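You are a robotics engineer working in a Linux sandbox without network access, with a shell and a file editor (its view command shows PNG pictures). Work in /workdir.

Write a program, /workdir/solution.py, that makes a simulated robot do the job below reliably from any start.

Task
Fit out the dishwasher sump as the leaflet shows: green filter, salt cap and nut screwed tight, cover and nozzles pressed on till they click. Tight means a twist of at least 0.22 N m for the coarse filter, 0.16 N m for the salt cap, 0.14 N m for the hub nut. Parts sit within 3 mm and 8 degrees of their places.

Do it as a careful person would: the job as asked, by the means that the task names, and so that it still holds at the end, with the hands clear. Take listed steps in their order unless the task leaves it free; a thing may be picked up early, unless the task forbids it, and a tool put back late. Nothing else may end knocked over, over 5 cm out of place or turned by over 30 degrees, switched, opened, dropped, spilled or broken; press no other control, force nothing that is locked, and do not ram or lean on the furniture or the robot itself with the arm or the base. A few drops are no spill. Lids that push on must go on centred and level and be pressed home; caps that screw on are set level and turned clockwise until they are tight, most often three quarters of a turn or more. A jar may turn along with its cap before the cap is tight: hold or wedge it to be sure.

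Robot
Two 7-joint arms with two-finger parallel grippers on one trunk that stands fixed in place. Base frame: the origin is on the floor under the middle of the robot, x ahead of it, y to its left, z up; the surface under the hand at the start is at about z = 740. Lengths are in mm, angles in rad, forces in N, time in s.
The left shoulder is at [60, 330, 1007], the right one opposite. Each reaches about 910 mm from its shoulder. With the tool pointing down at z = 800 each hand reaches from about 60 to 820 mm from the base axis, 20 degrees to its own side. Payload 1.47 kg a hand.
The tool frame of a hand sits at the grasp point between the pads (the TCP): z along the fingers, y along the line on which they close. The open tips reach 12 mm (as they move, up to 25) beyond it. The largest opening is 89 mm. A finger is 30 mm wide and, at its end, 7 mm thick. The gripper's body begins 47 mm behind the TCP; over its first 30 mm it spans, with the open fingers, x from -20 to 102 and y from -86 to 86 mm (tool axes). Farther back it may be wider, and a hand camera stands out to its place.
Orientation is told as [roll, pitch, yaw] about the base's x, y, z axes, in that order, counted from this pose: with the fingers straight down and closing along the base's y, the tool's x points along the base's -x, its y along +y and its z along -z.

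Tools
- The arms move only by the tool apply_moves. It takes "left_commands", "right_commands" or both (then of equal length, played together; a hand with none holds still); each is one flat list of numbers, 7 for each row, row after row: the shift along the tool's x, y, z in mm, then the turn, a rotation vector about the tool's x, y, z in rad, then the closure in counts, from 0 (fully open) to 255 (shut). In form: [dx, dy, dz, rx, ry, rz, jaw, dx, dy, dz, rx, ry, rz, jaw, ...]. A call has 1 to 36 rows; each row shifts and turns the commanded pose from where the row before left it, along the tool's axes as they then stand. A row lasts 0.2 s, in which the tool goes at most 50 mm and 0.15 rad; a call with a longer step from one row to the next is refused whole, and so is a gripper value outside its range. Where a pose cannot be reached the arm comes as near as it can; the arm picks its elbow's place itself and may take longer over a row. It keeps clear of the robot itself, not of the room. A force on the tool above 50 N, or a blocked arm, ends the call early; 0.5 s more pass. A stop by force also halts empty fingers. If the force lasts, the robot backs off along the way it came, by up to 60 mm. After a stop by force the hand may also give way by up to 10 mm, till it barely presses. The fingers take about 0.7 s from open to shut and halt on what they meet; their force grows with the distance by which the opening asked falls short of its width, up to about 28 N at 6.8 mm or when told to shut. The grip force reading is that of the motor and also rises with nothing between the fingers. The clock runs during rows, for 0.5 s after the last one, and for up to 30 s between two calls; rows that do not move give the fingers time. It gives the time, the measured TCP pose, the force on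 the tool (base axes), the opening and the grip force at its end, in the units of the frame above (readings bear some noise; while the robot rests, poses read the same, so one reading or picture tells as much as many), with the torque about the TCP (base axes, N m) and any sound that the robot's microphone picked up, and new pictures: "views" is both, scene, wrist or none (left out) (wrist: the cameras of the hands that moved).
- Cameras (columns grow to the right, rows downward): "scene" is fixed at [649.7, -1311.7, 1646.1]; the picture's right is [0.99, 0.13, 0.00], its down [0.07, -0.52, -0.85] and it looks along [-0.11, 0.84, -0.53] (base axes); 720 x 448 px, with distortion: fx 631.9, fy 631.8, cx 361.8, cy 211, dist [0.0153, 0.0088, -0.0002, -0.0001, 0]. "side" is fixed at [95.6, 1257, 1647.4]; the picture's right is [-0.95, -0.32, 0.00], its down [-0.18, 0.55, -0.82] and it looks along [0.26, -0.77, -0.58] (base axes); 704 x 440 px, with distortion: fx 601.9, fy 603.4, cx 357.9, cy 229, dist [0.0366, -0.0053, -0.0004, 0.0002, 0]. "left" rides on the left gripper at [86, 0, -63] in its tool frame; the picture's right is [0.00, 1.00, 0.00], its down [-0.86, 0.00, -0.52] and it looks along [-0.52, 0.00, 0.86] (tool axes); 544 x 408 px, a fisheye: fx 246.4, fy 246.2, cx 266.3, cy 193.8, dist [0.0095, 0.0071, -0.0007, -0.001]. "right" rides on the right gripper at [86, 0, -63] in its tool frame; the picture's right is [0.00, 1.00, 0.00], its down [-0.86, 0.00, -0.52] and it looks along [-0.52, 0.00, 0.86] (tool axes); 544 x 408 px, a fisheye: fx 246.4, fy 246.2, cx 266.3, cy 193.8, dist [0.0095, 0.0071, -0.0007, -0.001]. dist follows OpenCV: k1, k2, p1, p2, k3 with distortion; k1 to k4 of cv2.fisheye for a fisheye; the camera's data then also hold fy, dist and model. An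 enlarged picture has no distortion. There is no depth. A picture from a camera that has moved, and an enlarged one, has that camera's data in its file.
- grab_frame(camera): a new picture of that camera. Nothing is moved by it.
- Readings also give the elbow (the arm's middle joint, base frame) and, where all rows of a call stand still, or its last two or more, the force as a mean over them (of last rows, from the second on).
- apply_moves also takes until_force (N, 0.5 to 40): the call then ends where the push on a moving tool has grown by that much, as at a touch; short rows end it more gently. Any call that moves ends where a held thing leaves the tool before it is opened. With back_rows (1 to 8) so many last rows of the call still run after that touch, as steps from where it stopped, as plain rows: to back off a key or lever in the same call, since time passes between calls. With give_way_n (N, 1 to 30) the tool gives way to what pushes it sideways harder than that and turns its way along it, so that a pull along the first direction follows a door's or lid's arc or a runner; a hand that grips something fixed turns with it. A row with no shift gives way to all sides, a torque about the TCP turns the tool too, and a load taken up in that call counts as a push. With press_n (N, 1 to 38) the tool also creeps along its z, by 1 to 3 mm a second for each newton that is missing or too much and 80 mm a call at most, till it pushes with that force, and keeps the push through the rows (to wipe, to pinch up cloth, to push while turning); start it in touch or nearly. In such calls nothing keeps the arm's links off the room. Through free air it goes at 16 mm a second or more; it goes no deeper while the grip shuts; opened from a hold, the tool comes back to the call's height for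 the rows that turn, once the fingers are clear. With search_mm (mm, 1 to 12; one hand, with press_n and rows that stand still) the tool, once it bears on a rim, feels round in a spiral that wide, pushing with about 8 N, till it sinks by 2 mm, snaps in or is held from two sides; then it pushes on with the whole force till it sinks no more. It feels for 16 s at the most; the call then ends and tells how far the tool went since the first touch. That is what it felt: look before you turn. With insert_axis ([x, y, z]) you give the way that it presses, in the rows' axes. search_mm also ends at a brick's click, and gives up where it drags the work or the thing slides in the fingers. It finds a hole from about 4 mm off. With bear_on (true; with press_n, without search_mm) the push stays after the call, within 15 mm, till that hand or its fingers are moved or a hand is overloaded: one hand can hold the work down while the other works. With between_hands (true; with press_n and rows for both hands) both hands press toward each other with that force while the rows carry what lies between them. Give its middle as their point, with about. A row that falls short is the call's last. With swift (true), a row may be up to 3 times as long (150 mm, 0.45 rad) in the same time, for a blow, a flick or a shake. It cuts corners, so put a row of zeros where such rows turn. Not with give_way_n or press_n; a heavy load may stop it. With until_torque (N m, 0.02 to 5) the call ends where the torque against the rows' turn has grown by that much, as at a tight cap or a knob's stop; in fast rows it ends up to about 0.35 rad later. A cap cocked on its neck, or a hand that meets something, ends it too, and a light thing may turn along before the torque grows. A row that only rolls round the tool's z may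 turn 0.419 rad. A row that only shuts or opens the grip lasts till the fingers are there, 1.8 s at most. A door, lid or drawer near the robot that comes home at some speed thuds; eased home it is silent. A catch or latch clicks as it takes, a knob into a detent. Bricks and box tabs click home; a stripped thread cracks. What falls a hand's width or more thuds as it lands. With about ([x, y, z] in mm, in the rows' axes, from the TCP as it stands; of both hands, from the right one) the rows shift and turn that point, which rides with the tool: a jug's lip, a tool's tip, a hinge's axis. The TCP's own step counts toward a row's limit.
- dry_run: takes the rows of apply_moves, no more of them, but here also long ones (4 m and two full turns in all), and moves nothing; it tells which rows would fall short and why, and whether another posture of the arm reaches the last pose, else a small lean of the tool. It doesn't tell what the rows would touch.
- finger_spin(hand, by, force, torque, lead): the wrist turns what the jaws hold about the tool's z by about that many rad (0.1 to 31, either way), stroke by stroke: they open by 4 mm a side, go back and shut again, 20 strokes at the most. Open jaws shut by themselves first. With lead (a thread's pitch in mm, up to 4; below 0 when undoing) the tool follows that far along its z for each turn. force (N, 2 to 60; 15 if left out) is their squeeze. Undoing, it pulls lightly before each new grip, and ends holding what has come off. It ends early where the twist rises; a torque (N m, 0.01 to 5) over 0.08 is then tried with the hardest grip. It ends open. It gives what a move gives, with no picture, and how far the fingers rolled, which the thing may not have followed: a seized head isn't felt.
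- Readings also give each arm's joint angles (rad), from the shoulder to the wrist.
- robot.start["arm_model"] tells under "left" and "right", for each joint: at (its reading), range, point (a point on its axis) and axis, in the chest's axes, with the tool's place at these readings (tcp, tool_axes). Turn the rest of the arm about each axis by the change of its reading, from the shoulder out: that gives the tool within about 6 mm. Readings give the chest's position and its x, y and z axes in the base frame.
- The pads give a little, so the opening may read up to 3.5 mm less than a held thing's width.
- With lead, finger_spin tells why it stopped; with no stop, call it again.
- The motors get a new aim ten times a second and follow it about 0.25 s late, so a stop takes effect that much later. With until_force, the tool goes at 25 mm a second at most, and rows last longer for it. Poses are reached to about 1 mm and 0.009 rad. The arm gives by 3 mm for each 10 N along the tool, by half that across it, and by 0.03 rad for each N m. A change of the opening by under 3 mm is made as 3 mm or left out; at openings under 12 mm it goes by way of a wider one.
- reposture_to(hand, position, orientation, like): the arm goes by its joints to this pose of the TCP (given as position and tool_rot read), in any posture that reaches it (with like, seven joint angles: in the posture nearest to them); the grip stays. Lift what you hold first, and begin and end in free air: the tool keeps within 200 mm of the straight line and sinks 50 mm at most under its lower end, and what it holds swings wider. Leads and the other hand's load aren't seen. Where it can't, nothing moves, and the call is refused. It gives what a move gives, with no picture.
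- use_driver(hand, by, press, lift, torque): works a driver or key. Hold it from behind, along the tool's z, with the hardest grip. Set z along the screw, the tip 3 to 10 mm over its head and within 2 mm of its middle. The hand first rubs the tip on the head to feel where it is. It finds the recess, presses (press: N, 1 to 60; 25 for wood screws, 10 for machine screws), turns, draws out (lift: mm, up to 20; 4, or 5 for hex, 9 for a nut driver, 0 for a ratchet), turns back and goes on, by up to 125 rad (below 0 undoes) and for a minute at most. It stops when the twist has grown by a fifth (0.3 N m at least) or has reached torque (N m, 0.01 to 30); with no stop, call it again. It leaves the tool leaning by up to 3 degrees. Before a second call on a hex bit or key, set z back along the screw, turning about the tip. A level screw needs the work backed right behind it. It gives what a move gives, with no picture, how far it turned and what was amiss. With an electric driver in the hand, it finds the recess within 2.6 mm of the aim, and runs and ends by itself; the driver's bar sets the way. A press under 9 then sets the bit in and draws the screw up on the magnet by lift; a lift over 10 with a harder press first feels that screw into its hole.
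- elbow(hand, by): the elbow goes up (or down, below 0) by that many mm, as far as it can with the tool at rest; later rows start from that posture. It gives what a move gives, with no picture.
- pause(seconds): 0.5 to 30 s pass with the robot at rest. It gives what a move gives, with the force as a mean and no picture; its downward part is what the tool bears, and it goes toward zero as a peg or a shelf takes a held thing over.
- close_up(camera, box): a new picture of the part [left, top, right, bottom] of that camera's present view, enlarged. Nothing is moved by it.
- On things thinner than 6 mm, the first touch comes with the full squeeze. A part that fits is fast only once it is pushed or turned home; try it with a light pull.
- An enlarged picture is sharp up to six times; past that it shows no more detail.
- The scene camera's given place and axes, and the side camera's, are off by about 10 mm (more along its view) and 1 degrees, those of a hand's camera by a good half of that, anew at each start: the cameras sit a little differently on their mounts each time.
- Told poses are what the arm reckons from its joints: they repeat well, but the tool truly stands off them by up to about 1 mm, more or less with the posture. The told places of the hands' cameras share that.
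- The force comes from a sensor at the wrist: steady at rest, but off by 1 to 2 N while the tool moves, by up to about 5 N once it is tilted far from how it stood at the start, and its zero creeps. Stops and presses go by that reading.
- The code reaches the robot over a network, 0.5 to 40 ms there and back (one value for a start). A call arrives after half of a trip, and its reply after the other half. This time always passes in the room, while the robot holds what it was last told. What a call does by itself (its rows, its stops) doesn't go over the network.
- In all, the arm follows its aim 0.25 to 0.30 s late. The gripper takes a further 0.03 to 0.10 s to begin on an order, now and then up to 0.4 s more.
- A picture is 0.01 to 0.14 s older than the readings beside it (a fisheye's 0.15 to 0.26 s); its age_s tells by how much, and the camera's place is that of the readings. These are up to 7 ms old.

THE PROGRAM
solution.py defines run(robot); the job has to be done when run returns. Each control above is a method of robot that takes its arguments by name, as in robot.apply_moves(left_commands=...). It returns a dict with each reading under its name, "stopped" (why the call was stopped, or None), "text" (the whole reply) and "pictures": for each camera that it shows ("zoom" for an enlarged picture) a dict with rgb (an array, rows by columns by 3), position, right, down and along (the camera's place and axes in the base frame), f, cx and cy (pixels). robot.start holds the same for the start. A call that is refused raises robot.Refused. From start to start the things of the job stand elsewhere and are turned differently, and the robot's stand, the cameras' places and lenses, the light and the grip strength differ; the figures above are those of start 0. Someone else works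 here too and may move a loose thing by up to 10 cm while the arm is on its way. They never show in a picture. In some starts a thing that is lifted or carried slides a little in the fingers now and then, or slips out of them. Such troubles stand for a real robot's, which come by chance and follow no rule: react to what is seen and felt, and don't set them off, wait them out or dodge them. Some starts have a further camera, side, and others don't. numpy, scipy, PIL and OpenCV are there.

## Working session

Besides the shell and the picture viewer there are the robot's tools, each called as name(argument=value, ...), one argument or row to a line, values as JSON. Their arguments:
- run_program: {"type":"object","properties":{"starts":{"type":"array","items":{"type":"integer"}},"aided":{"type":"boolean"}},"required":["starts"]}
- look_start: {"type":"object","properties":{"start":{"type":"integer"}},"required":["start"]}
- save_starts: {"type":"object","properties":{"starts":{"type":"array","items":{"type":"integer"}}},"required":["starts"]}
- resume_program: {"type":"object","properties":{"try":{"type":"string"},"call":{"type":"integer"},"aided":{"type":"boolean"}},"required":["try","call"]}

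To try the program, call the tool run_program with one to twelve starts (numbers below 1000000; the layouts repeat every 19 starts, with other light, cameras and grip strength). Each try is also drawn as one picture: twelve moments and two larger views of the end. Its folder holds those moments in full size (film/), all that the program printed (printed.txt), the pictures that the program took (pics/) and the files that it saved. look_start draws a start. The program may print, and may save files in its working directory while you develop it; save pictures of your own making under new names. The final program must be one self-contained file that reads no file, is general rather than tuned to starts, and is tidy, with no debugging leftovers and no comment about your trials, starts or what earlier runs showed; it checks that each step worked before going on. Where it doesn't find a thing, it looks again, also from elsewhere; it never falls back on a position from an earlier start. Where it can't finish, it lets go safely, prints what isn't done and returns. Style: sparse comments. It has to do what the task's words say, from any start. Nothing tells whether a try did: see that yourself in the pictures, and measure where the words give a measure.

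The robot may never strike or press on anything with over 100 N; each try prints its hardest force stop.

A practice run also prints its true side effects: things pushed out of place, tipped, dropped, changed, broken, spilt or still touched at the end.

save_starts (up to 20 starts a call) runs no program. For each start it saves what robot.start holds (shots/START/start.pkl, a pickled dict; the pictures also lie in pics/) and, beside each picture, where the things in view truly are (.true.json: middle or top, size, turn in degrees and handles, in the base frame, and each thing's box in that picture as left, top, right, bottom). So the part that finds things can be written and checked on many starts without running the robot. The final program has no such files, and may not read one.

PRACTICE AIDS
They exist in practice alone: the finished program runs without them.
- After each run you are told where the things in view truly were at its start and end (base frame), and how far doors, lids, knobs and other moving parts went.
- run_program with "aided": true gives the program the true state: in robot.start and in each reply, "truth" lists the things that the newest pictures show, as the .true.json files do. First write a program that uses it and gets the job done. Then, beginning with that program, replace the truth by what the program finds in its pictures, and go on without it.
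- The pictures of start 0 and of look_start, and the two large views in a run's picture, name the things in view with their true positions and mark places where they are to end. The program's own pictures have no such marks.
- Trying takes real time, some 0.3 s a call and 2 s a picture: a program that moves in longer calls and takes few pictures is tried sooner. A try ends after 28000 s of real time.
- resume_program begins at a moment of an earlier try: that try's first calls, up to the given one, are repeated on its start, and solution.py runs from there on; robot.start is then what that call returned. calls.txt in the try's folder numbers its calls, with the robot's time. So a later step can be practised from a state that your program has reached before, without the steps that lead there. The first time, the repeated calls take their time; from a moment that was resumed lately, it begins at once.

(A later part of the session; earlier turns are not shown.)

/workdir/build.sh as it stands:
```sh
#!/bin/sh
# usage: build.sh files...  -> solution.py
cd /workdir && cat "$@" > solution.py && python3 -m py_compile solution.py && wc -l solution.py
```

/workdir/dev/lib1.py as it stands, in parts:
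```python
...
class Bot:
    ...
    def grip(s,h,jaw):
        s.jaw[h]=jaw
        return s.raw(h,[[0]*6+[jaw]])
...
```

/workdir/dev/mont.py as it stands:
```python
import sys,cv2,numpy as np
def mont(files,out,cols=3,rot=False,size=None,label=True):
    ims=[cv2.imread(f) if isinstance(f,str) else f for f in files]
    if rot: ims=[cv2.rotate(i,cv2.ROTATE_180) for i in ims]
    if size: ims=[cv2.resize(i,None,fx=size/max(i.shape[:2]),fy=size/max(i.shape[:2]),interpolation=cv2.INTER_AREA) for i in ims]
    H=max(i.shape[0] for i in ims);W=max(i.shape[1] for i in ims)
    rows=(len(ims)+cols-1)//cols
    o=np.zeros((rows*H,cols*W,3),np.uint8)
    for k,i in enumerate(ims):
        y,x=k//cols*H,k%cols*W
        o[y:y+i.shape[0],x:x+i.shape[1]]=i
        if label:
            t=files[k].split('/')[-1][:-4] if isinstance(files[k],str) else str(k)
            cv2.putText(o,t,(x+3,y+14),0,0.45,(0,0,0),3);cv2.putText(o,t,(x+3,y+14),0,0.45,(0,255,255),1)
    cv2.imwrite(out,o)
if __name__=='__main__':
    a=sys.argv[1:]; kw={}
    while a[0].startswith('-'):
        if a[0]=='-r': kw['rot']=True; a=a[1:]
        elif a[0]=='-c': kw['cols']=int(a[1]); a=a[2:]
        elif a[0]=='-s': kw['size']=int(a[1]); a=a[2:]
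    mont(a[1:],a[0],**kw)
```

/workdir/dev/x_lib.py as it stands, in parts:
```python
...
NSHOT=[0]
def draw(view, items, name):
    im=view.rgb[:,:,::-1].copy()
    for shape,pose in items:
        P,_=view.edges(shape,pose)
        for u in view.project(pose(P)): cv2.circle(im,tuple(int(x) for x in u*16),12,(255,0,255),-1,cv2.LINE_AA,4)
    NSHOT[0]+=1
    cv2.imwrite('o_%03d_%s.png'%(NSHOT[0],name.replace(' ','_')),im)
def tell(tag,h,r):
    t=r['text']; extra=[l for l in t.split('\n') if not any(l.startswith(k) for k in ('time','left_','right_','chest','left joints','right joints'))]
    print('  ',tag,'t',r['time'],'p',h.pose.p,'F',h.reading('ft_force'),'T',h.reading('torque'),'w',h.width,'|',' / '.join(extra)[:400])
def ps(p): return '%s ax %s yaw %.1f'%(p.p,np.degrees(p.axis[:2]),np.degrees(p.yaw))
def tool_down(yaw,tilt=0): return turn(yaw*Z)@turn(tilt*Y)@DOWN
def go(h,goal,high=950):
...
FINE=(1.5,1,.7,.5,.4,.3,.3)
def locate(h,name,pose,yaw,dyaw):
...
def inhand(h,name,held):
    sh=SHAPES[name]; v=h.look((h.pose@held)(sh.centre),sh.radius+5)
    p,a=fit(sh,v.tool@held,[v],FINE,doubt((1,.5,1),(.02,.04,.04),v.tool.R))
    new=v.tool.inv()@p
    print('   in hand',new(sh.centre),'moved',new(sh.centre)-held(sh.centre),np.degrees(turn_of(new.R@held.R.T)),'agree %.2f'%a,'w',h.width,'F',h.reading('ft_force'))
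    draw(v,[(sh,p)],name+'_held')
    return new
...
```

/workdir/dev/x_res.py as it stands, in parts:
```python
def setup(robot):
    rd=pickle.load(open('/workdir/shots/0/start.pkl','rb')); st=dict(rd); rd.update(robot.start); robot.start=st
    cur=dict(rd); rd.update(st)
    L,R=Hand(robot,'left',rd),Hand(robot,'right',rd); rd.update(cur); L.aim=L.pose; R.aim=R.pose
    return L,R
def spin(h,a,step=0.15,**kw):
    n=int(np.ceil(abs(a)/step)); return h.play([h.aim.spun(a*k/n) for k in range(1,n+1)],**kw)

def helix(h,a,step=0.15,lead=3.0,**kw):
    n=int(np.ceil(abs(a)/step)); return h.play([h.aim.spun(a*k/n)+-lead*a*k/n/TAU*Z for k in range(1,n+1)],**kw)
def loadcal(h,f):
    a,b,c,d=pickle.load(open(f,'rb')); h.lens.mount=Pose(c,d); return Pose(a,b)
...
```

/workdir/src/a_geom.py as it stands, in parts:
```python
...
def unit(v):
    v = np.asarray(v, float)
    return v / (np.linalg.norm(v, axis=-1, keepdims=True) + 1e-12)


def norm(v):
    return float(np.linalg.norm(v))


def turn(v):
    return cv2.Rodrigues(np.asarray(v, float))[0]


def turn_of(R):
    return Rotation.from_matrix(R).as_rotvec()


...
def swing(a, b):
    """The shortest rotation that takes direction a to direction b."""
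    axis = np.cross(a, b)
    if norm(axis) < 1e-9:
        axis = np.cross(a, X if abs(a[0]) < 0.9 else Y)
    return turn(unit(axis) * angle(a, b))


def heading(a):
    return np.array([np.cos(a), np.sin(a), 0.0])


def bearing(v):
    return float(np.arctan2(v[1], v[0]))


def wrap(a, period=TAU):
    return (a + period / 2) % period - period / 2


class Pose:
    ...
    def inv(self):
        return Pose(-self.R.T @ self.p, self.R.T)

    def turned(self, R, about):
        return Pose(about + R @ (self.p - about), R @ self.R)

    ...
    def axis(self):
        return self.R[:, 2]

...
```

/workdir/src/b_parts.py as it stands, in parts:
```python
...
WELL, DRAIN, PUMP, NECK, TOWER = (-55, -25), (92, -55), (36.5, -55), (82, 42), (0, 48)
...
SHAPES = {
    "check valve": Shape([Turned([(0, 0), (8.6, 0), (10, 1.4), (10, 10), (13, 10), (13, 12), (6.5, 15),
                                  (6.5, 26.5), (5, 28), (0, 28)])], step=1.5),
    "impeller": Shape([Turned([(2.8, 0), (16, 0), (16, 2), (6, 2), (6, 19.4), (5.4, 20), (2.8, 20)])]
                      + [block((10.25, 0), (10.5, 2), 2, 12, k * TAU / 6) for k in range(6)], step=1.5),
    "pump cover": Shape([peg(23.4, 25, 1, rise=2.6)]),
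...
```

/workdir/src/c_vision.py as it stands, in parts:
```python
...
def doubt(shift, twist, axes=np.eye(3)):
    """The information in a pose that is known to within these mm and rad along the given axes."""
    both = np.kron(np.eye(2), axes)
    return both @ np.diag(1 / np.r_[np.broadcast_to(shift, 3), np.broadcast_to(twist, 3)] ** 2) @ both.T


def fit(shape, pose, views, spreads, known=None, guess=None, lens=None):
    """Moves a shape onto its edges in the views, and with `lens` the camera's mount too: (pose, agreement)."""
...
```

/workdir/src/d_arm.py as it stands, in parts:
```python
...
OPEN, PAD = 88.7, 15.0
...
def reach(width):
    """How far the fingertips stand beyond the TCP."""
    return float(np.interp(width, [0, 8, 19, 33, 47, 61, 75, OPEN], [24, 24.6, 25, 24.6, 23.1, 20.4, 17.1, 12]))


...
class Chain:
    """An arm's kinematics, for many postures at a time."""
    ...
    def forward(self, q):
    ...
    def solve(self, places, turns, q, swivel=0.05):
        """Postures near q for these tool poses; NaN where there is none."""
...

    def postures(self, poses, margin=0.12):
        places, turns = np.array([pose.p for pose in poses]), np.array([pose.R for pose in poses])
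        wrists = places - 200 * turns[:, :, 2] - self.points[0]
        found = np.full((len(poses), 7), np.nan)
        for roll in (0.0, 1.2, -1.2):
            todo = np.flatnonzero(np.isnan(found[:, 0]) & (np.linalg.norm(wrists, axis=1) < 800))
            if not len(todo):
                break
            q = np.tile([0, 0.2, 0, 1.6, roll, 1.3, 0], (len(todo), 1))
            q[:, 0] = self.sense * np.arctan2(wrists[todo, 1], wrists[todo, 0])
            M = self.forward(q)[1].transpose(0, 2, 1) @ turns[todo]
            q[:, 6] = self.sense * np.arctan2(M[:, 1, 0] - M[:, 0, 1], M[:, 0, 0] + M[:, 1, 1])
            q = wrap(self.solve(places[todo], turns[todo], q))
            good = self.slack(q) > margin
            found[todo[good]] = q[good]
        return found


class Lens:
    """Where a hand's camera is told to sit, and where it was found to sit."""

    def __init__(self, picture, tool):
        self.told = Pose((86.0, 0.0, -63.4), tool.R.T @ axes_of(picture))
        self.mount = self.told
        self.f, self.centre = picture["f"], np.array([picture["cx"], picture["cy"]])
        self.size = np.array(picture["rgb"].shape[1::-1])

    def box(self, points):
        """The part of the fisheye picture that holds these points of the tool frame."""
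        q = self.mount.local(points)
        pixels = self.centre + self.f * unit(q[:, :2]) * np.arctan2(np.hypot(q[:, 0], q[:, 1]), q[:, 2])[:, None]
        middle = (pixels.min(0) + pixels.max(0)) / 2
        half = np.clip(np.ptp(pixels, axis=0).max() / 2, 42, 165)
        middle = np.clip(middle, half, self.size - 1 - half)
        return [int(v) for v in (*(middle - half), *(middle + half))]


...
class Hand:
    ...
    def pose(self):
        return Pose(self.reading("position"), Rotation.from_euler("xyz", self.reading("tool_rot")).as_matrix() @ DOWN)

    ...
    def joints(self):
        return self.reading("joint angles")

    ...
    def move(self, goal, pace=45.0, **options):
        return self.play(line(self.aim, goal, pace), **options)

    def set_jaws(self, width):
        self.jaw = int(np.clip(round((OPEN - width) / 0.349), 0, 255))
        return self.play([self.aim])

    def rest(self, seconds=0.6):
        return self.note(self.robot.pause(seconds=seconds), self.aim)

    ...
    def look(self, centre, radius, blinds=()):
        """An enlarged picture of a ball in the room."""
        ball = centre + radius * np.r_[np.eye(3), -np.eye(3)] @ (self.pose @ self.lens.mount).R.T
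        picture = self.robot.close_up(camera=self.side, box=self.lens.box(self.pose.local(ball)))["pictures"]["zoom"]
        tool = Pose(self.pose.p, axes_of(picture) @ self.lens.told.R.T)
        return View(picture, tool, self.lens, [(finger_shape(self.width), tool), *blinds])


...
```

View /tmp/m.png

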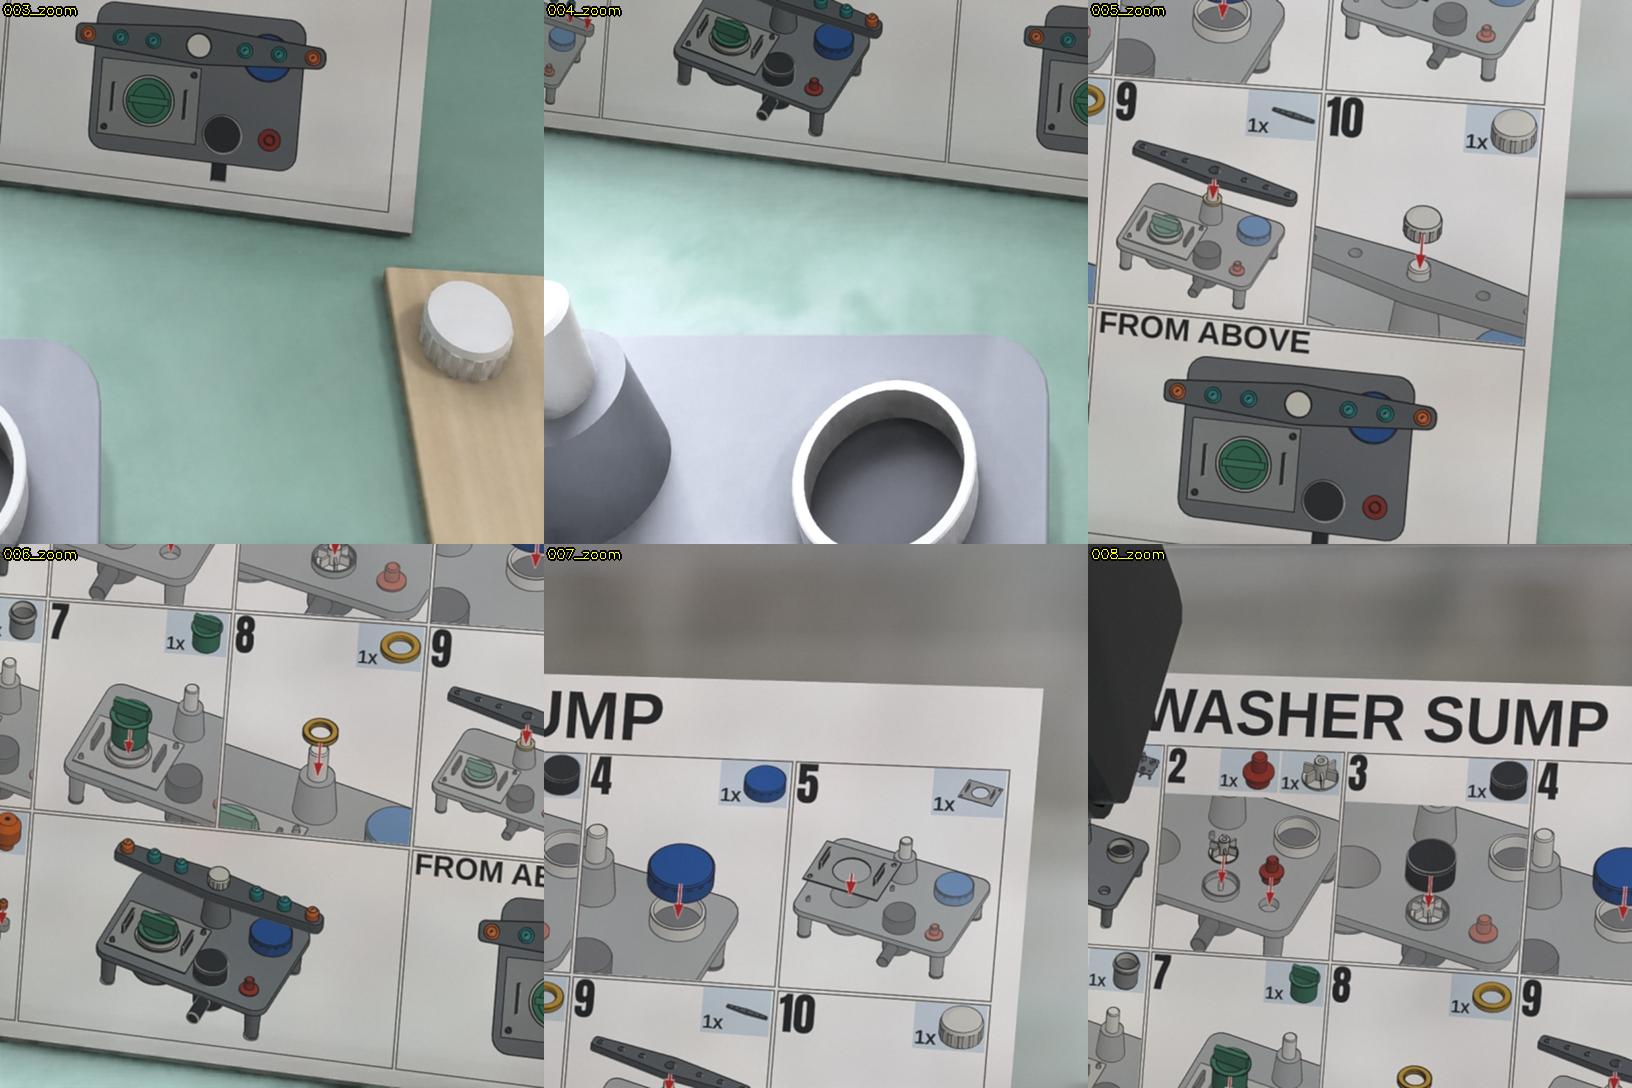

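```bash
cd /workdir && cat > dev/x2.py <<'E'
def run(robot):
    L,R=setup(robot); L=R; R.jaw=0
    sump=loadcal(R,'/workdir/runs/013_start0/cal_right.pkl'); R.jaw=134
    L.move(Pose([*L.aim.p[:2],894],tool_down(-1.05))); L.rest()
    v=L.look(sump([*TOWER,130]),25); draw(v,[],'a')
    spin(L,0.5,0.4); L.set_jaws(0)
    for k in range(3):
        r=L.move(L.aim+-1*Z); tell('step',L,r)
    v=L.look(sump([*TOWER,130]),25); draw(v,[],'b')
    for s in range(3):
        for k in range(4):
            r=spin(L,1.0,press_n=6,until_torque=0.25); tell('turn',L,r)
            if r['stopped']: return
        v=L.look(sump([*TOWER,130]),25); draw(v,[],'c')
        z=L.pose.p[2]
        L.set_jaws(42); L.move(Pose([*L.aim.p[:2],z+2],L.aim.R)); spin(L,-4,0.4); L.rest(); L.aim=L.pose; L.move(Pose([*L.aim.p[:2],z],L.aim.R)); L.set_jaws(0)
E
./build.sh src/a_geom.py src/b_parts.py src/c_vision.py src/d_arm.py dev/x_lib.py dev/x_res.py dev/x2.py
```

```text
688 solution.py
```

resume_program(
  try="014_start0",
  call=377,
)

```text
start 0: the program ran to its end; ended at 522 s after 42 calls; force stops 0; side effects: sump nut is still touched; picture: runs/015_start0/film.png
truly, at the start (base frame, mm): dishwasher sump middle [515.0, 110.0, 805.0], turned -90.0 degrees; pump impeller middle [676.0, 383.0, 758.0], turned 147.0 degrees; check valve middle [649.0, 221.0, 754.0], turned 51.0 degrees; sieve plate middle [626.0, 493.0, 764.0], turned -82.0 degrees; fine filter middle [508.0, 548.0, 778.0], turned -13.0 degrees; bearing ring middle [524.0, -235.0, 757.0], turned -94.0 degrees; spare spray arm middle [539.0, -348.0, 756.0], turned 16.0 degrees; pump cover middle [529.0, 288.0, 757.0], turned 19.0 degrees; coarse filter middle [499.0, 429.0, 778.0], turned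 -89.0 degrees; salt cap middle [351.0, 430.0, 756.0], turned 144.0 degrees; hub nut middle [650.0, -142.0, 756.0], turned -112.0 degrees; orange nozzle middle [352.0, -96.0, 749.0], turned 29.0 degrees; teal nozzle middle [444.0, -60.0, 749.0], turned 103.0 degrees; teal nozzle middle [526.0, -45.0, 749.0], turned -3.0 degrees; teal nozzle middle [498.0, -159.0, 757.0], turned -150.0 degrees; teal nozzle middle [378.0, -37.0, 749.0], turned 153.0 degrees
truly, at the end (base frame, mm): dishwasher sump middle [516.0, 110.0, 805.0], turned -90.0 degrees; check valve middle [473.0, 19.0, 804.0], turned 50.0 degrees; sieve plate middle [503.0, 165.0, 809.0], turned -90.0 degrees; fine filter middle [503.0, 165.0, 784.0], turned -2.0 degrees; bearing ring middle [576.0, 110.0, 842.0], turned -94.0 degrees; spare spray arm middle [576.0, 110.0, 853.0], turned -90.0 degrees; pump cover middle [473.0, 74.0, 813.0], turned 17.0 degrees; coarse filter middle [503.0, 165.0, 804.0], turned -79.0 degrees; salt cap middle [570.0, 28.0, 809.0], turned -86.0 degrees; hub nut middle [576.0, 110.0, 875.0], turned 109.0 degrees; orange nozzle middle [352.0, -96.0, 749.0], turned 29.0 degrees; teal nozzle middle [444.0, -60.0, 749.0], turned 103.0 degrees; teal nozzle middle [526.0, -45.0, 749.0], turned -3.0 degrees; teal nozzle middle [494.0, -160.0, 757.0], turned -167.0 degrees; teal nozzle middle [378.0, -37.0, 749.0], turned 153.0 degrees; orange nozzle middle [321.0, 30.0, 749.0], turned -35.0 degrees
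   step t 473.2 p [575.7 109.3 894.4] F [-0.6 -3.2  2.4] T [ 0.03 -0.02 -0.01] w 29.2 | 
   step t 474.0 p [575.7 109.3 894.4] F [-1.  -3.5  3.6] T [ 0.    0.   -0.02] w 29.2 | 
   step t 474.8 p [575.7 109.3 894.4] F [-1.5 -4.   4.8] T [ 0.    0.01 -0.02] w 29.2 | 
   turn t 476.8 p [574.9 109.6 894. ] F [-0.9 -2.2  5.4] T [-0.05  0.04 -0.01] w 29.2 | 
   turn t 478.7 p [574.9 110.4 893.7] F [0.2 0.1 4.9] T [-0.05  0.08  0.  ] w 29.2 | 
   turn t 480.7 p [575.3 110.9 893.3] F [0.6 0.  4.6] T [-0.08  0.03  0.  ] w 29.2 | 
   turn t 482.6 p [576.1 110.3 893.1] F [ 0.2 -0.5  6.2] T [-0.07 -0.11 -0.01] w 29.2 | 
   turn t 492.2 p [575.5 110.3 892.9] F [-1.1 -2.4  5.5] T [-0.07  0.07 -0.01] w 29.9 | 
   turn t 494.2 p [575.5 110.2 892.5] F [-1.3 -1.7  5.1] T [-0.04  0.1   0.  ] w 29.9 | 
   turn t 496.2 p [575.6 110.2 892.2] F [-0.6 -1.6  5.1] T [-0.04  0.18 -0.01] w 29.9 | 
   turn t 498.1 p [575.5 109.9 892. ] F [ 0.4 -1.3  6.4] T [-0.02  0.04  0.  ] w 29.9 | 
   turn t 507.7 p [576.  110.  891.7] F [ 0.1 -0.9  5.9] T [ 0.   -0.08 -0.01] w 29.6 | 
   turn t 509.6 p [575.8 110.  891.4] F [ 0.5 -1.1  6.1] T [-0.04 -0.02 -0.01] w 29.6 | 
   turn t 511.6 p [575.7 109.8 891. ] F [-2.6 -2.4  6.4] T [-0.01 -0.09  0.  ] w 29.6 | 
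   turn t 513.6 p [575.4 109.8 890.7] F [-1.3 -1.9  5.7] T [ 0.02  0.04 -0.01] w 29.6 |
```

```bash
cd /workdir && ./py dev/mont.py -r -c 5 -s 330 /tmp/m.png runs/015_start0/o_*.png
```

```text
(no output)
```

View /tmp/m.png

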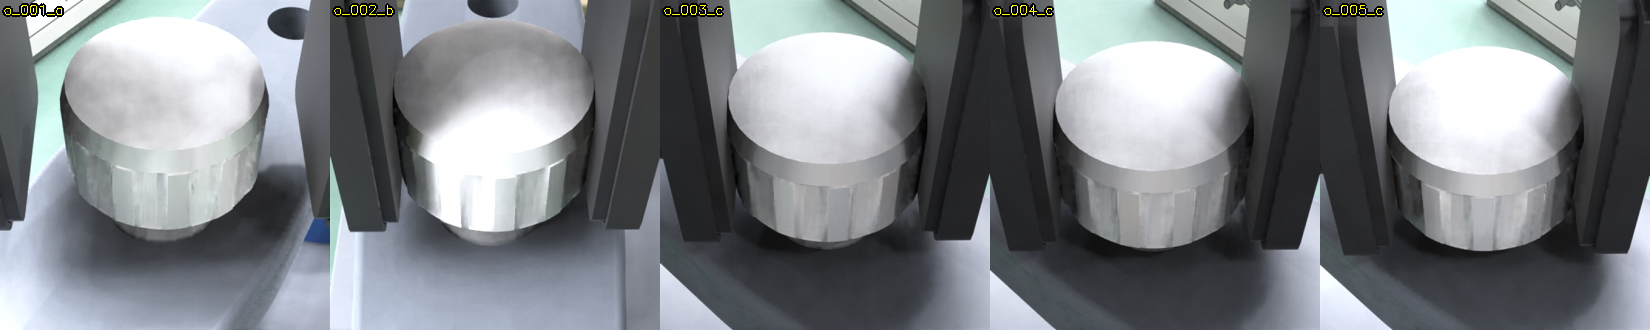

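```bash
cd /workdir && tail -1 runs/015_start0/calls.txt; cat > dev/x2.py <<'E'
def run(robot):
    L,R=setup(robot); L=R; R.jaw=255
    sump=loadcal(R,'/workdir/runs/013_start0/cal_right.pkl')
    tot=12; L.set_jaws(42); L.rest(); L.aim=L.pose; L.move(Pose([*sump([*TOWER,0])[:2],891],L.aim.R)); spin(L,4,0.4)
    for s in range(8):
        L.set_jaws(42); spin(L,-4,0.4); L.set_jaws(0); a0=L.pose; j=L.joints[6]
        r=helix(L,4.0,0.15,1.5,until_torque=0.15); tot+=4+wrap(turn_of(a0.R.T@L.pose.R)[2]-4+2.5)-2.5; tell('turn %.1f'%tot,L,r)
        if r['stopped']:
            for j in range(5):
                r=helix(L,0.03,0.015,0); tell('more',L,r)
            break
    L.set_jaws(42); L.move(L.aim+60*Z)
E
./build.sh src/a_geom.py src/b_parts.py src/c_vision.py src/d_arm.py dev/x_lib.py dev/x_res.py dev/x2.py
```

```text
419 521.8 s apply_moves
684 solution.py
```

resume_program(
  try="015_start0",
  call=419,
)

```text
start 0: the program ran to its end; ended at 585 s after 31 calls; force stops 0; side effects: none; picture: runs/016_start0/film.png
truly, at the start (base frame, mm): dishwasher sump middle [515.0, 110.0, 805.0], turned -90.0 degrees; pump impeller middle [676.0, 383.0, 758.0], turned 147.0 degrees; check valve middle [649.0, 221.0, 754.0], turned 51.0 degrees; sieve plate middle [626.0, 493.0, 764.0], turned -82.0 degrees; fine filter middle [508.0, 548.0, 778.0], turned -13.0 degrees; bearing ring middle [524.0, -235.0, 757.0], turned -94.0 degrees; spare spray arm middle [539.0, -348.0, 756.0], turned 16.0 degrees; pump cover middle [529.0, 288.0, 757.0], turned 19.0 degrees; coarse filter middle [499.0, 429.0, 778.0], turned -89.0 degrees; salt cap middle [351.0, 430.0, 756.0], turned 144.0 degrees; hub nut middle [650.0, -142.0, 756.0], turned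 -112.0 degrees; orange nozzle middle [352.0, -96.0, 749.0], turned 29.0 degrees; teal nozzle middle [444.0, -60.0, 749.0], turned 103.0 degrees; teal nozzle middle [526.0, -45.0, 749.0], turned -3.0 degrees; teal nozzle middle [498.0, -159.0, 757.0], turned -150.0 degrees; teal nozzle middle [378.0, -37.0, 749.0], turned 153.0 degrees
truly, at the end (base frame, mm): dishwasher sump middle [516.0, 110.0, 805.0], turned -90.0 degrees; check valve middle [473.0, 19.0, 804.0], turned 50.0 degrees; sieve plate middle [503.0, 165.0, 809.0], turned -90.0 degrees; fine filter middle [503.0, 165.0, 784.0], turned -2.0 degrees; spare spray arm middle [576.0, 110.0, 853.0], turned -90.0 degrees; pump cover middle [473.0, 74.0, 813.0], turned 17.0 degrees; coarse filter middle [503.0, 165.0, 804.0], turned -79.0 degrees; salt cap middle [570.0, 28.0, 809.0], turned -86.0 degrees; hub nut middle [576.0, 110.0, 870.0], turned -102.0 degrees; orange nozzle middle [352.0, -96.0, 749.0], turned 29.0 degrees; teal nozzle middle [444.0, -60.0, 749.0], turned 103.0 degrees; teal nozzle middle [526.0, -45.0, 749.0], turned -3.0 degrees; teal nozzle middle [494.0, -160.0, 757.0], turned -167.0 degrees; teal nozzle middle [378.0, -37.0, 749.0], turned 153.0 degrees; orange nozzle middle [321.0, 30.0, 749.0], turned -35.0 degrees; spare sump leaflet middle [829.0, 54.0, 873.0], turned -99.0 degrees
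   turn 16.0 t 538.7 p [575.7 110.1 889.9] F [-0.4 -0.3 -1.5] T [ 0.1  -0.07 -0.05] w 29.6 | 
   turn 20.0 t 550.7 p [575.9 110.1 889.5] F [ 0.5  0.3 -3. ] T [ 0.08 -0.04 -0.03] w 29.9 | 
   turn 24.0 t 561.9 p [576.  110.3 889. ] F [-0.4  0.4  0.1] T [ 0.07 -0.03 -0.03] w 29.6 | 
   turn 28.0 t 572.9 p [575.6 110.1 889.8] F [-0.8 -0.9  0.1] T [ 0.03 -0.03  0.11] w 29.6 | 
   turn 28.1 t 578.5 p [575.3 109.4 890.8] F [-1.1  0.1  0.1] T [ 0.03 -0.08 -0.24] w 29.9 | stopped in row 3 (right hand): the torque grew by the amount asked; the commanded pose is now the measured one
   more t 579.5 p [575.3 109.4 890.8] F [-0.3 -0.5  0. ] T [ 0.04 -0.05  0.19] w 29.9 | 
   more t 580.5 p [575.2 109.4 890.8] F [-0.1 -0.6  0. ] T [ 0.04 -0.05  0.21] w 29.9 | 
   more t 581.4 p [575.2 109.4 890.8] F [-0.3 -0.5  0.1] T [ 0.02 -0.09  0.2 ] w 29.9 | 
   more t 582.4 p [575.2 109.4 890.8] F [-0.5 -0.6  0.1] T [ 0.03 -0.12  0.2 ] w 29.9 | 
   more t 583.4 p [575.2 109.5 890.8] F [-0.6 -0.5  0.1] T [ 0.03 -0.08  0.2 ] w 29.9 |
```

```bash
cd /workdir
tail -1 runs/016_start0/calls.txt; cat >> dev/x_res.py <<'E'
def get_nozzle(h,c,yaw,th=np.radians(10)):
    ax=heading(np.radians(yaw-90)); pose=Pose(np.array(c)-11*ax,swing(Z,ax)); ty=bearing(-ax); ty=wrap(ty+2.4)-2.4
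    pose=locate(h,'nozzle',pose,ty,1.5 if ty<-2 else -1.5)
    ax=unit(pose.axis*[1,1,0]); R=tool_down(bearing(-ax))@turn(-th*Y)
    N=pose([0,0,13.5]); b=(9-1.2-26.7*np.sin(th))/np.cos(th)
    g=Pose(N+R@[11.7,0,b-reach(18)],R)
    h.set_jaws(30); h.move(g+25*Z); r=h.move(g,3,until_force=8); tell('descend',h,r); r=h.set_jaws(0); tell('closed',h,r)
    held=h.pose.inv()@pose; h.move(h.aim+60*Z,25); h.rest()
    return inhand(h,'nozzle',held)
def side_shot(robot,P,name,cam='scene',half=70):
    pic=robot.start['pictures'][cam]; d=P-pic['position']; u=pic['f']*np.array([d@pic['right'],d@pic['down']])/(d@pic['along'])+[pic['cx'],pic['cy']]
    z=robot.close_up(camera=cam,box=[int(u[0]-half),int(max(0,u[1]-half*.62)),int(u[0]+half),int(u[1]+half*.62)])['pictures']['zoom']
    NSHOT[0]+=1; cv2.imwrite('o_%03d_%s.png'%(NSHOT[0],name),z['rgb'][::-1,::-1,::-1])
E
cat > dev/x2.py <<'E'
def run(robot):
    L,R=setup(robot); L=R; R.jaw=134
    sump=loadcal(R,'/workdir/runs/013_start0/cal_right.pkl'); L.set_jaws(OPEN)
    held=get_nozzle(L,(444,-60,749),103)
    arm=sump@Pose((*TOWER,105)); seat=arm@Pose((135,0,7))
    goal=seat@held.inv(); goal=goal.turned(turn((0.3-bearing(goal.axis))*Z),seat.p)
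    print(goal.R, L.chain.postures([goal]))
    go(L,goal+35*Z,960); L.rest(); tell('hover',L,L.readings); print(L.joints)
    held=inhand(L,'nozzle',held)
    v=L.look(seat.p,60); a,s=fit(SHAPES['spray arm'],arm,[v],FINE,doubt(1,.01)); print('arm',ps(sump.inv()@a),s); draw(v,[(SHAPES['spray arm'],a)],'arm')
    side_shot(robot,goal.p-100*goal.axis,'scene'); side_shot(robot,goal.p-100*goal.axis,'side','side')
    goal=seat@held.inv(); goal=goal.turned(turn((0.3-bearing(goal.axis))*Z),seat.p)
    L.move(goal+12*Z,10)
    for k in range(14):
        r=L.move(L.aim+-1.25*Z); tell('step',L,r); print('      ',L.pose.p-goal.p)
    L.move(goal); L.set_jaws(28); L.move(L.aim+35*Z); L.rest()
    v=L.look(seat.p,30); p,s=fit(SHAPES['nozzle'],seat,[v],FINE); print('noz',ps(arm.inv()@p),s); draw(v,[(SHAPES['nozzle'],p)],'noz')
E
./build.sh src/a_geom.py src/b_parts.py src/c_vision.py src/d_arm.py dev/x_lib.py dev/x_res.py dev/x2.py
```

```text
450 585.4 s apply_moves
702 solution.py
```

resume_program(
  try="016_start0",
  call=450,
)

```text
start 0: the program ran to its end; ended at 628 s after 45 calls; force stops 0; side effects: none; picture: runs/017_start0/film.png
truly, at the start (base frame, mm): dishwasher sump middle [515.0, 110.0, 805.0], turned -90.0 degrees; pump impeller middle [676.0, 383.0, 758.0], turned 147.0 degrees; check valve middle [649.0, 221.0, 754.0], turned 51.0 degrees; sieve plate middle [626.0, 493.0, 764.0], turned -82.0 degrees; fine filter middle [508.0, 548.0, 778.0], turned -13.0 degrees; bearing ring middle [524.0, -235.0, 757.0], turned -94.0 degrees; spare spray arm middle [539.0, -348.0, 756.0], turned 16.0 degrees; pump cover middle [529.0, 288.0, 757.0], turned 19.0 degrees; coarse filter middle [499.0, 429.0, 778.0], turned -89.0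 degrees; salt cap middle [351.0, 430.0, 756.0], turned 144.0 degrees; hub nut middle [650.0, -142.0, 756.0], turned -112.0 degrees; orange nozzle middle [352.0, -96.0, 749.0], turned 29.0 degrees; teal nozzle middle [444.0, -60.0, 749.0], turned 103.0 degrees; teal nozzle middle [526.0, -45.0, 749.0], turned -3.0 degrees; teal nozzle middle [498.0, -159.0, 757.0], turned -150.0 degrees; teal nozzle middle [378.0, -37.0, 749.0], turned 153.0 degrees
truly, at the end (base frame, mm): dishwasher sump middle [516.0, 110.0, 805.0], turned -90.0 degrees; check valve middle [473.0, 19.0, 804.0], turned 50.0 degrees; sieve plate middle [503.0, 165.0, 809.0], turned -90.0 degrees; fine filter middle [503.0, 165.0, 784.0], turned -2.0 degrees; spare spray arm middle [576.0, 111.0, 853.0], turned -82.0 degrees; pump cover middle [473.0, 74.0, 813.0], turned 17.0 degrees; coarse filter middle [503.0, 165.0, 804.0], turned -79.0 degrees; salt cap middle [570.0, 28.0, 809.0], turned -86.0 degrees; hub nut middle [576.0, 110.0, 870.0], turned -102.0 degrees; orange nozzle middle [352.0, -96.0, 749.0], turned 29.0 degrees; teal nozzle middle [691.0, 12.0, 749.0], turned -73.0 degrees; teal nozzle middle [526.0, -45.0, 749.0], turned -3.0 degrees; teal nozzle middle [494.0, -160.0, 757.0], turned -167.0 degrees; teal nozzle middle [378.0, -37.0, 749.0], turned 153.0 degrees; orange nozzle middle [321.0, 30.0, 749.0], turned -35.0 degrees; nozzle board middle [513.0, -240.0, 749.0], turned -94.0 degrees
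773.6] F [-1.2 -1.8  1.2] T [ 0.12 -0.06  0.01] w 29.9 | stopped in row 9 (right hand): the force on the tool changed by as much as was asked; the commanded pose now lies on the row's line, as far along as the tool got
   closed t 602.1 p [461.2 -55.2 774.4] F [-0.6 -0.6  2.3] T [ 0.01  0.   -0.03] w 15.6 | 
   in hand [-13.42   0.19  28.37] moved [-0.33 -0.15  0.07] [-0.    0.06 -0.11] agree 0.78 w 15.1 F [-0.2 -0.3  0. ]
[[ 0.16  0.29  0.94]
 [ 0.05 -0.96  0.29]
 [ 0.99 -0.   -0.17]] [[nan nan nan nan nan nan nan]]
   hover t 611.9 p [551.4 -32.  916.3] F [-0.8 -0.6  0.1] T [0.01 0.02 0.03] w 15.1 | 
[ 0.58  0.19  0.07  2.42 -2.69  0.91  2.9 ]
   in hand [-12.98   0.21  28.28] moved [ 0.44  0.02 -0.09] [-0.    0.01 -0.03] agree 0.76 w 15.1 F [-0.8 -0.6  0.1]
arm [ -0.37  48.29 104.48] ax [-0.37 -0.43] yaw 0.3 0.091106033929773
   step t 614.1 p [551.6 -32.  891.8] F [-0.7 -0.5  0. ] T [0.02 0.   0.01] w 15.1 | 
       [-0.2  -0.18 10.69]
   step t 614.9 p [551.8 -31.9 890.7] F [-0.9 -0.5  0.1] T [0.01 0.01 0.  ] w 15.1 | 
       [ 0.   -0.08  9.59]
   step t 615.6 p [551.6 -31.9 889.3] F [-0.7 -0.5  0. ] T [0.01 0.01 0.01] w 15.1 | 
       [-0.2  -0.08  8.19]
   step t 616.4 p [551.7 -32.  887.8] F [-0.8 -0.6  0.1] T [0.01 0.02 0.01] w 15.1 | 
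       [-0.1  -0.18  6.69]
   step t 617.2 p [551.6 -31.9 886.5] F [-0.6 -0.6  0.1] T [0.01 0.04 0.03] w 15.1 | 
       [-0.2  -0.08  5.39]
   step t 617.9 p [551.5 -31.9 885.6] F [-0.7 -0.5  0.2] T [0.01 0.04 0.01] w 15.1 | 
       [-0.3  -0.08  4.49]
   step t 618.7 p [551.6 -32.  884.4] F [-0.6 -0.5  0. ] T [0.01 0.02 0.02] w 15.1 | 
       [-0.2  -0.18  3.29]
   step t 619.4 p [551.5 -31.9 883.1] F [-0.7 -0.5  0. ] T [0.01 0.02 0.02] w 15.1 | 
       [-0.3  -0.08  1.99]
   step t 620.2 p [551.6 -32.  882.2] F [-0.6 -0.6  0.1] T [0.01 0.02 0.03] w 15.1 | 
       [-0.2  -0.18  1.09]
   step t 621.0 p [551.6 -31.9 880.8] F [-0.6 -0.7  0.1] T [0.01 0.02 0.04] w 15.1 | 
       [-0.2  -0.08 -0.31]
   step t 621.7 p [551.7 -32.1 879.8] F [-0.8 -0.7  0.1] T [0.01 0.   0.03] w 15.1 | 
       [-0.1  -0.28 -1.31]
   step t 622.5 p [551.6 -32.3 878.3] F [-0.6 -0.6  0.2] T [0.02 0.02 0.02] w 15.1 | 
       [-0.2  -0.48 -2.81]
   step t 623.2 p [551.6 -32.1 877.4] F [-0.6 -0.7  0.4] T [ 0.03 -0.01  0.03] w 15.1 | 
       [-0.2  -0.28 -3.71]
   step t 624.0 p [551.9 -32.1 876. ] F [-0.9 -0.9  1.6] T [ 0.02 -0.02  0.01] w 15.1 | 
       [ 0.1  -0.28 -5.11]
noz [132.48  -1.85  14.37] ax [14.58 -4.18] yaw 0.8 0.1167871380162249
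```

```bash
cd /workdir && head -3 runs/017_start0/printed.txt | cut -c1-200; ./py dev/mont.py -r -c 4 -s 410 /tmp/m.png runs/017_start0/o_*.png;  tail -36 runs/017_start0/calls.txt | head -14| awk '{printf "%s %s %s; ",$1,$2,$4}' | sed 's/apply_moves/m/g'
```

```text
nozzle at [433.26 -62.06 748.84] ax [55.76 13.19] yaw -78.2 agree 0.76
   descend t 601.1 p [461.9 -55.8 773.6] F [-1.2 -1.8  1.2] T [ 0.12 -0.06  0.01] w 29.9 | stopped in row 9 (right hand): the force on the tool changed by as much as was asked; the commanded pose now 
   closed t 602.1 p [461.2 -55.2 774.4] F [-0.6 -0.6  2.3] T [ 0.01  0.   -0.03] w 15.6 | 
460 596.2 close_up; 461 597.7 m; 462 598.6 m; 463 601.1 m; 464 602.1 m; 465 603.3 m; 466 604.4 pause; 467 604.4 close_up; 468 605.8 m; 469 610.0 reposture_to; 470 610.7 m; 471 611.9 pause; 472 611.9 close_up; 473 612.0 close_up; 
```

View /tmp/m.png

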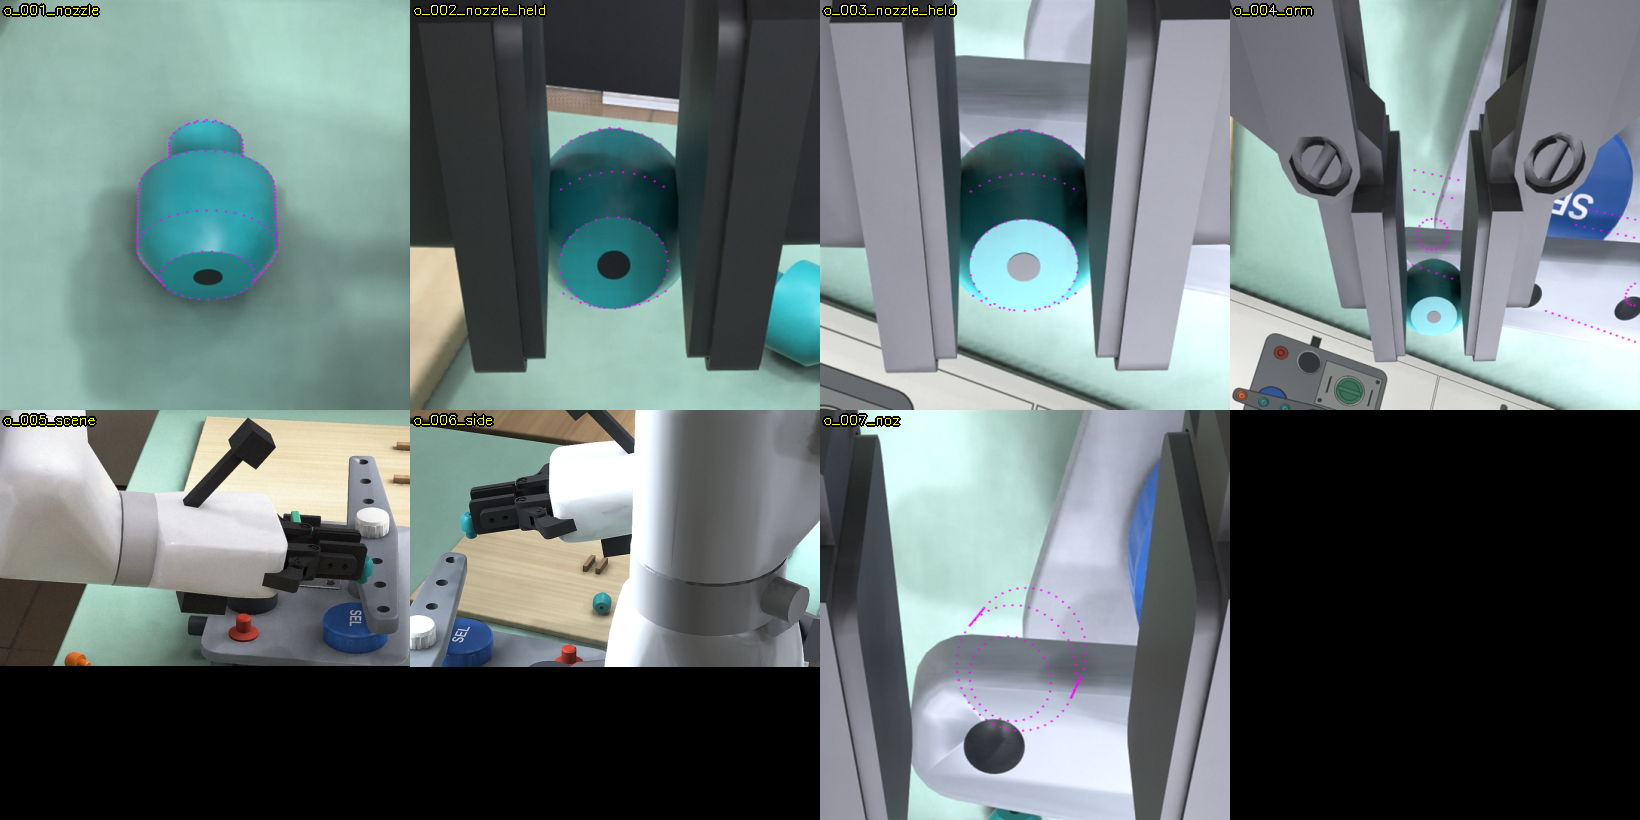

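```bash
cd /workdir
python3 - <<'E'
s=open('src/d_arm.py').read()
a=s.index('    def postures('); b=s.index('class Lens')
s=s[:a]+'''    def postures(self, poses, margin=0.12):
        """The roomiest posture for each tool pose; NaN where the arm cannot take it."""
        places, turns = np.array([pose.p for pose in poses]), np.array([pose.R for pose in poses])
        wrists = places - 230 * turns[:, :, 2] - self.points[0]
        found, best = np.full((len(poses), 7), np.nan), np.full(len(poses), margin)
        for roll, pitch in ((0.0, 1.0), (0.0, -0.8), (1.4, 1.2), (-1.4, 1.2)):
            todo = np.flatnonzero((best < 0.3) & (np.linalg.norm(wrists, axis=1) < 730))
            if not len(todo):
                break
            q = np.tile([0, 0.4, 0, 1.9, roll, pitch, 0], (len(todo), 1))
            q[:, 0] = self.sense * np.arctan2(wrists[todo, 1], wrists[todo, 0])
            M = self.forward(q)[1].transpose(0, 2, 1) @ turns[todo]
            q[:, 6] = self.sense * np.arctan2(M[:, 1, 0] - M[:, 0, 1], M[:, 0, 0] + M[:, 1, 1])
            q = wrap(self.solve(places[todo], turns[todo], q))
            slack = np.minimum(self.slack(q), np.nan_to_num(2.6 - np.abs(q[:, 4])))
            better = slack > best[todo]
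            found[todo[better]], best[todo[better]] = q[better], slack[better]
        return found


'''+s[b:]
open('src/d_arm.py','w').write(s)
E
sed -i 's/held=get_nozzle(L,(444,-60,749),103)/held=get_nozzle(L,(494,-160,757),-167,np.radians(4))/' dev/x2.py
cat > /tmp/t.py <<'E'
import pickle,time
exec(''.join(open('/workdir/src/'+f).read() for f in ('a_geom.py','b_parts.py','c_vision.py','d_arm.py')))
np.set_printoptions(precision=2,suppress=True,linewidth=200)
d=pickle.load(open('shots/0/start.pkl','rb'))
c=Chain(d['arm_model']['right'],Pose(d['chest position'],np.array(d['chest axes']).T))
for P in ((550,-30,878),(400,100,878),(700,200,878)):
    ps=[]
    for a in range(-90,200,30):
        z=heading(np.radians(a)); ps.append(Pose(P,np.c_[Z,np.cross(z,Z),z]@turn(-0.07*Y)))
    t=time.time(); print(np.c_[list(range(-90,200,30)),c.postures(ps)],time.time()-t)
E
./py /tmp/t.py; ./build.sh src/a_geom.py src/b_parts.py src/c_vision.py src/d_arm.py dev/x_lib.py dev/x_res.py dev/x2.py
```

```text
[[-90.      nan    nan    nan    nan    nan    nan    nan]
 [-60.     0.98   1.    -0.     1.3   -1.2    1.85   2.37]
 [-30.     0.98   0.65  -0.     1.94  -1.59   1.47   2.58]
 [  0.     0.91   0.9   -0.     2.09   0.93  -1.41  -0.12]
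 [ 30.     0.57   0.84  -0.     2.32   0.05  -1.52   0.  ]
 [ 60.     0.21   0.89   0.     2.13  -0.85  -1.42   0.09]
 [ 90.     0.13   0.62   0.     1.98   1.64   1.44  -2.6 ]
 [120.     0.11   0.96   0.     1.38   1.23   1.81  -2.39]
 [150.      nan    nan    nan    nan    nan    nan    nan]
 [180.      nan    nan    nan    nan    nan    nan    nan]] 0.026686429977416992
[[-90.      nan    nan    nan    nan    nan    nan    nan]
 [-60.     1.3    1.28  -0.     0.79  -1.06   2.19   2.27]
 [-30.     1.37   0.8   -0.     1.66  -1.28   1.71   2.49]
 [  0.     1.33   0.51  -0.     2.18  -1.76   1.4    2.69]
 [ 30.     1.19   0.84  -0.     2.31   0.66  -1.51   0.01]
 [ 60.      nan    nan    nan    nan    nan    nan    nan]
 [ 90.     0.54   0.41  -0.     2.34   2.05   1.31  -2.8 ]
 [120.     0.44   0.66   0.     1.92   1.46   1.56  -2.58]
 [150.     0.47   1.02   0.     1.27   1.11   1.95  -2.39]
 [180.      nan    nan    nan    nan    nan    nan    nan]] 0.028651952743530273
[[-90.      nan    nan    nan    nan    nan    nan    nan]
 [-60.      nan    nan    nan    nan    nan    nan    nan]
 [-30.      nan    nan    nan    nan    nan    nan    nan]
 [  0.     0.87   1.17  -0.     1.    -1.95   0.96   2.27]
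 [ 30.     0.8    1.36  -0.     1.02   0.39  -0.78  -0.27]
 [ 60.     0.61   1.02   0.01   1.22   2.45   0.72  -2.62]
 [ 90.      nan    nan    nan    nan    nan    nan    nan]
 [120.      nan    nan    nan    nan    nan    nan    nan]
 [150.      nan    nan    nan    nan    nan    nan    nan]
 [180.      nan    nan    nan    nan    nan    nan    nan]] 0.02015066146850586
704 solution.py
```

resume_program(
  try="016_start0",
  call=450,
)

```text
start 0: the program crashed; ended at 605 s after 19 calls; force stops 0; side effects: sump jet is still touched; picture: runs/018_start0/film.png
truly, at the start (base frame, mm): dishwasher sump middle [515.0, 110.0, 805.0], turned -90.0 degrees; pump impeller middle [676.0, 383.0, 758.0], turned 147.0 degrees; check valve middle [649.0, 221.0, 754.0], turned 51.0 degrees; sieve plate middle [626.0, 493.0, 764.0], turned -82.0 degrees; fine filter middle [508.0, 548.0, 778.0], turned -13.0 degrees; bearing ring middle [524.0, -235.0, 757.0], turned -94.0 degrees; spare spray arm middle [539.0, -348.0, 756.0], turned 16.0 degrees; pump cover middle [529.0, 288.0, 757.0], turned 19.0 degrees; coarse filter middle [499.0, 429.0, 778.0], turned -89.0 degrees; salt cap middle [351.0, 430.0, 756.0], turned 144.0 degrees; hub nut middle [650.0, -142.0, 756.0], turned -112.0 degrees; orange nozzle middle [352.0, -96.0, 749.0], turned 29.0 degrees; teal nozzle middle [444.0, -60.0, 749.0], turned 103.0 degrees; teal nozzle middle [526.0, -45.0, 749.0], turned -3.0 degrees; teal nozzle middle [498.0, -159.0, 757.0], turned -150.0 degrees; teal nozzle middle [378.0, -37.0, 749.0], turned 153.0 degrees
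truly, at the end (base frame, mm): dishwasher sump middle [516.0, 110.0, 805.0], turned -90.0 degrees; check valve middle [473.0, 19.0, 804.0], turned 50.0 degrees; sieve plate middle [503.0, 165.0, 809.0], turned -90.0 degrees; fine filter middle [503.0, 165.0, 784.0], turned -2.0 degrees; spare spray arm middle [576.0, 110.0, 853.0], turned -90.0 degrees; pump cover middle [473.0, 74.0, 813.0], turned 17.0 degrees; coarse filter middle [503.0, 165.0, 804.0], turned -79.0 degrees; salt cap middle [570.0, 28.0, 809.0], turned -86.0 degrees; hub nut middle [576.0, 110.0, 870.0], turned -102.0 degrees; orange nozzle middle [352.0, -96.0, 749.0], turned 29.0 degrees; teal nozzle middle [444.0, -60.0, 749.0], turned 103.0 degrees; teal nozzle middle [526.0, -45.0, 749.0], turned -3.0 degrees; teal nozzle middle [495.0, -160.0, 944.0], turned -167.0 degrees; teal nozzle middle [378.0, -37.0, 749.0], turned 153.0 degrees; orange nozzle middle [321.0, 30.0, 749.0], turned -35.0 degrees; nozzle board middle [513.0, -240.0, 749.0], turned -94.0 degrees
nozzle at [ 496.96 -169.98  757.53] ax [-13.32  55.72] yaw 13.5 agree 0.75
   descend t 600.6 p [ 490.7 -144.2  774.5] F [-0.4 -0.3  0.2] T [ 0.05 -0.05 -0.02] w 30.4 | 
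   closed t 601.7 p [ 490.7 -144.2  774.6] F [-0.3 -0.3  0. ] T [ 0.03 -0.05 -0.02] w 17.7 | 
   in hand [-14.27   0.24  16.61] moved [ 0.06  0.16 -1.51] [-0.    0.1  -0.08] agree 0.76 w 17.7 F [-0.3 -0.3 -0.1]
[[ 0.06  0.3   0.95]
 [ 0.02 -0.96  0.29]
 [ 1.   -0.   -0.07]] [[ 0.72  0.86 -0.    2.24  0.42 -1.47 -0.01]]
Traceback (most recent call last):
  File "solution.py", line 695, in run
    go(L,goal+35*Z,960); L.rest(); tell('hover',L,L.readings); print(L.joints)
    ~~^^^^^^^^^^^^^^^^^
  File "solution.py", line 581, in go
    h.reposture(up,q)
    ~~~~~~~~~~~^^^^^^
  File "solution.py", line 543, in reposture
    return self.note(self.robot.reposture_to(hand=self.side, position=goal.p.tolist(),
                     ~~~~~~~~~~~~~~~~~~~~~~~^^^^^^^^^^^^^^^^^^^^^^^^^^^^^^^^^^^^^^^^^^
Refused: it found no way there; nothing moved
```

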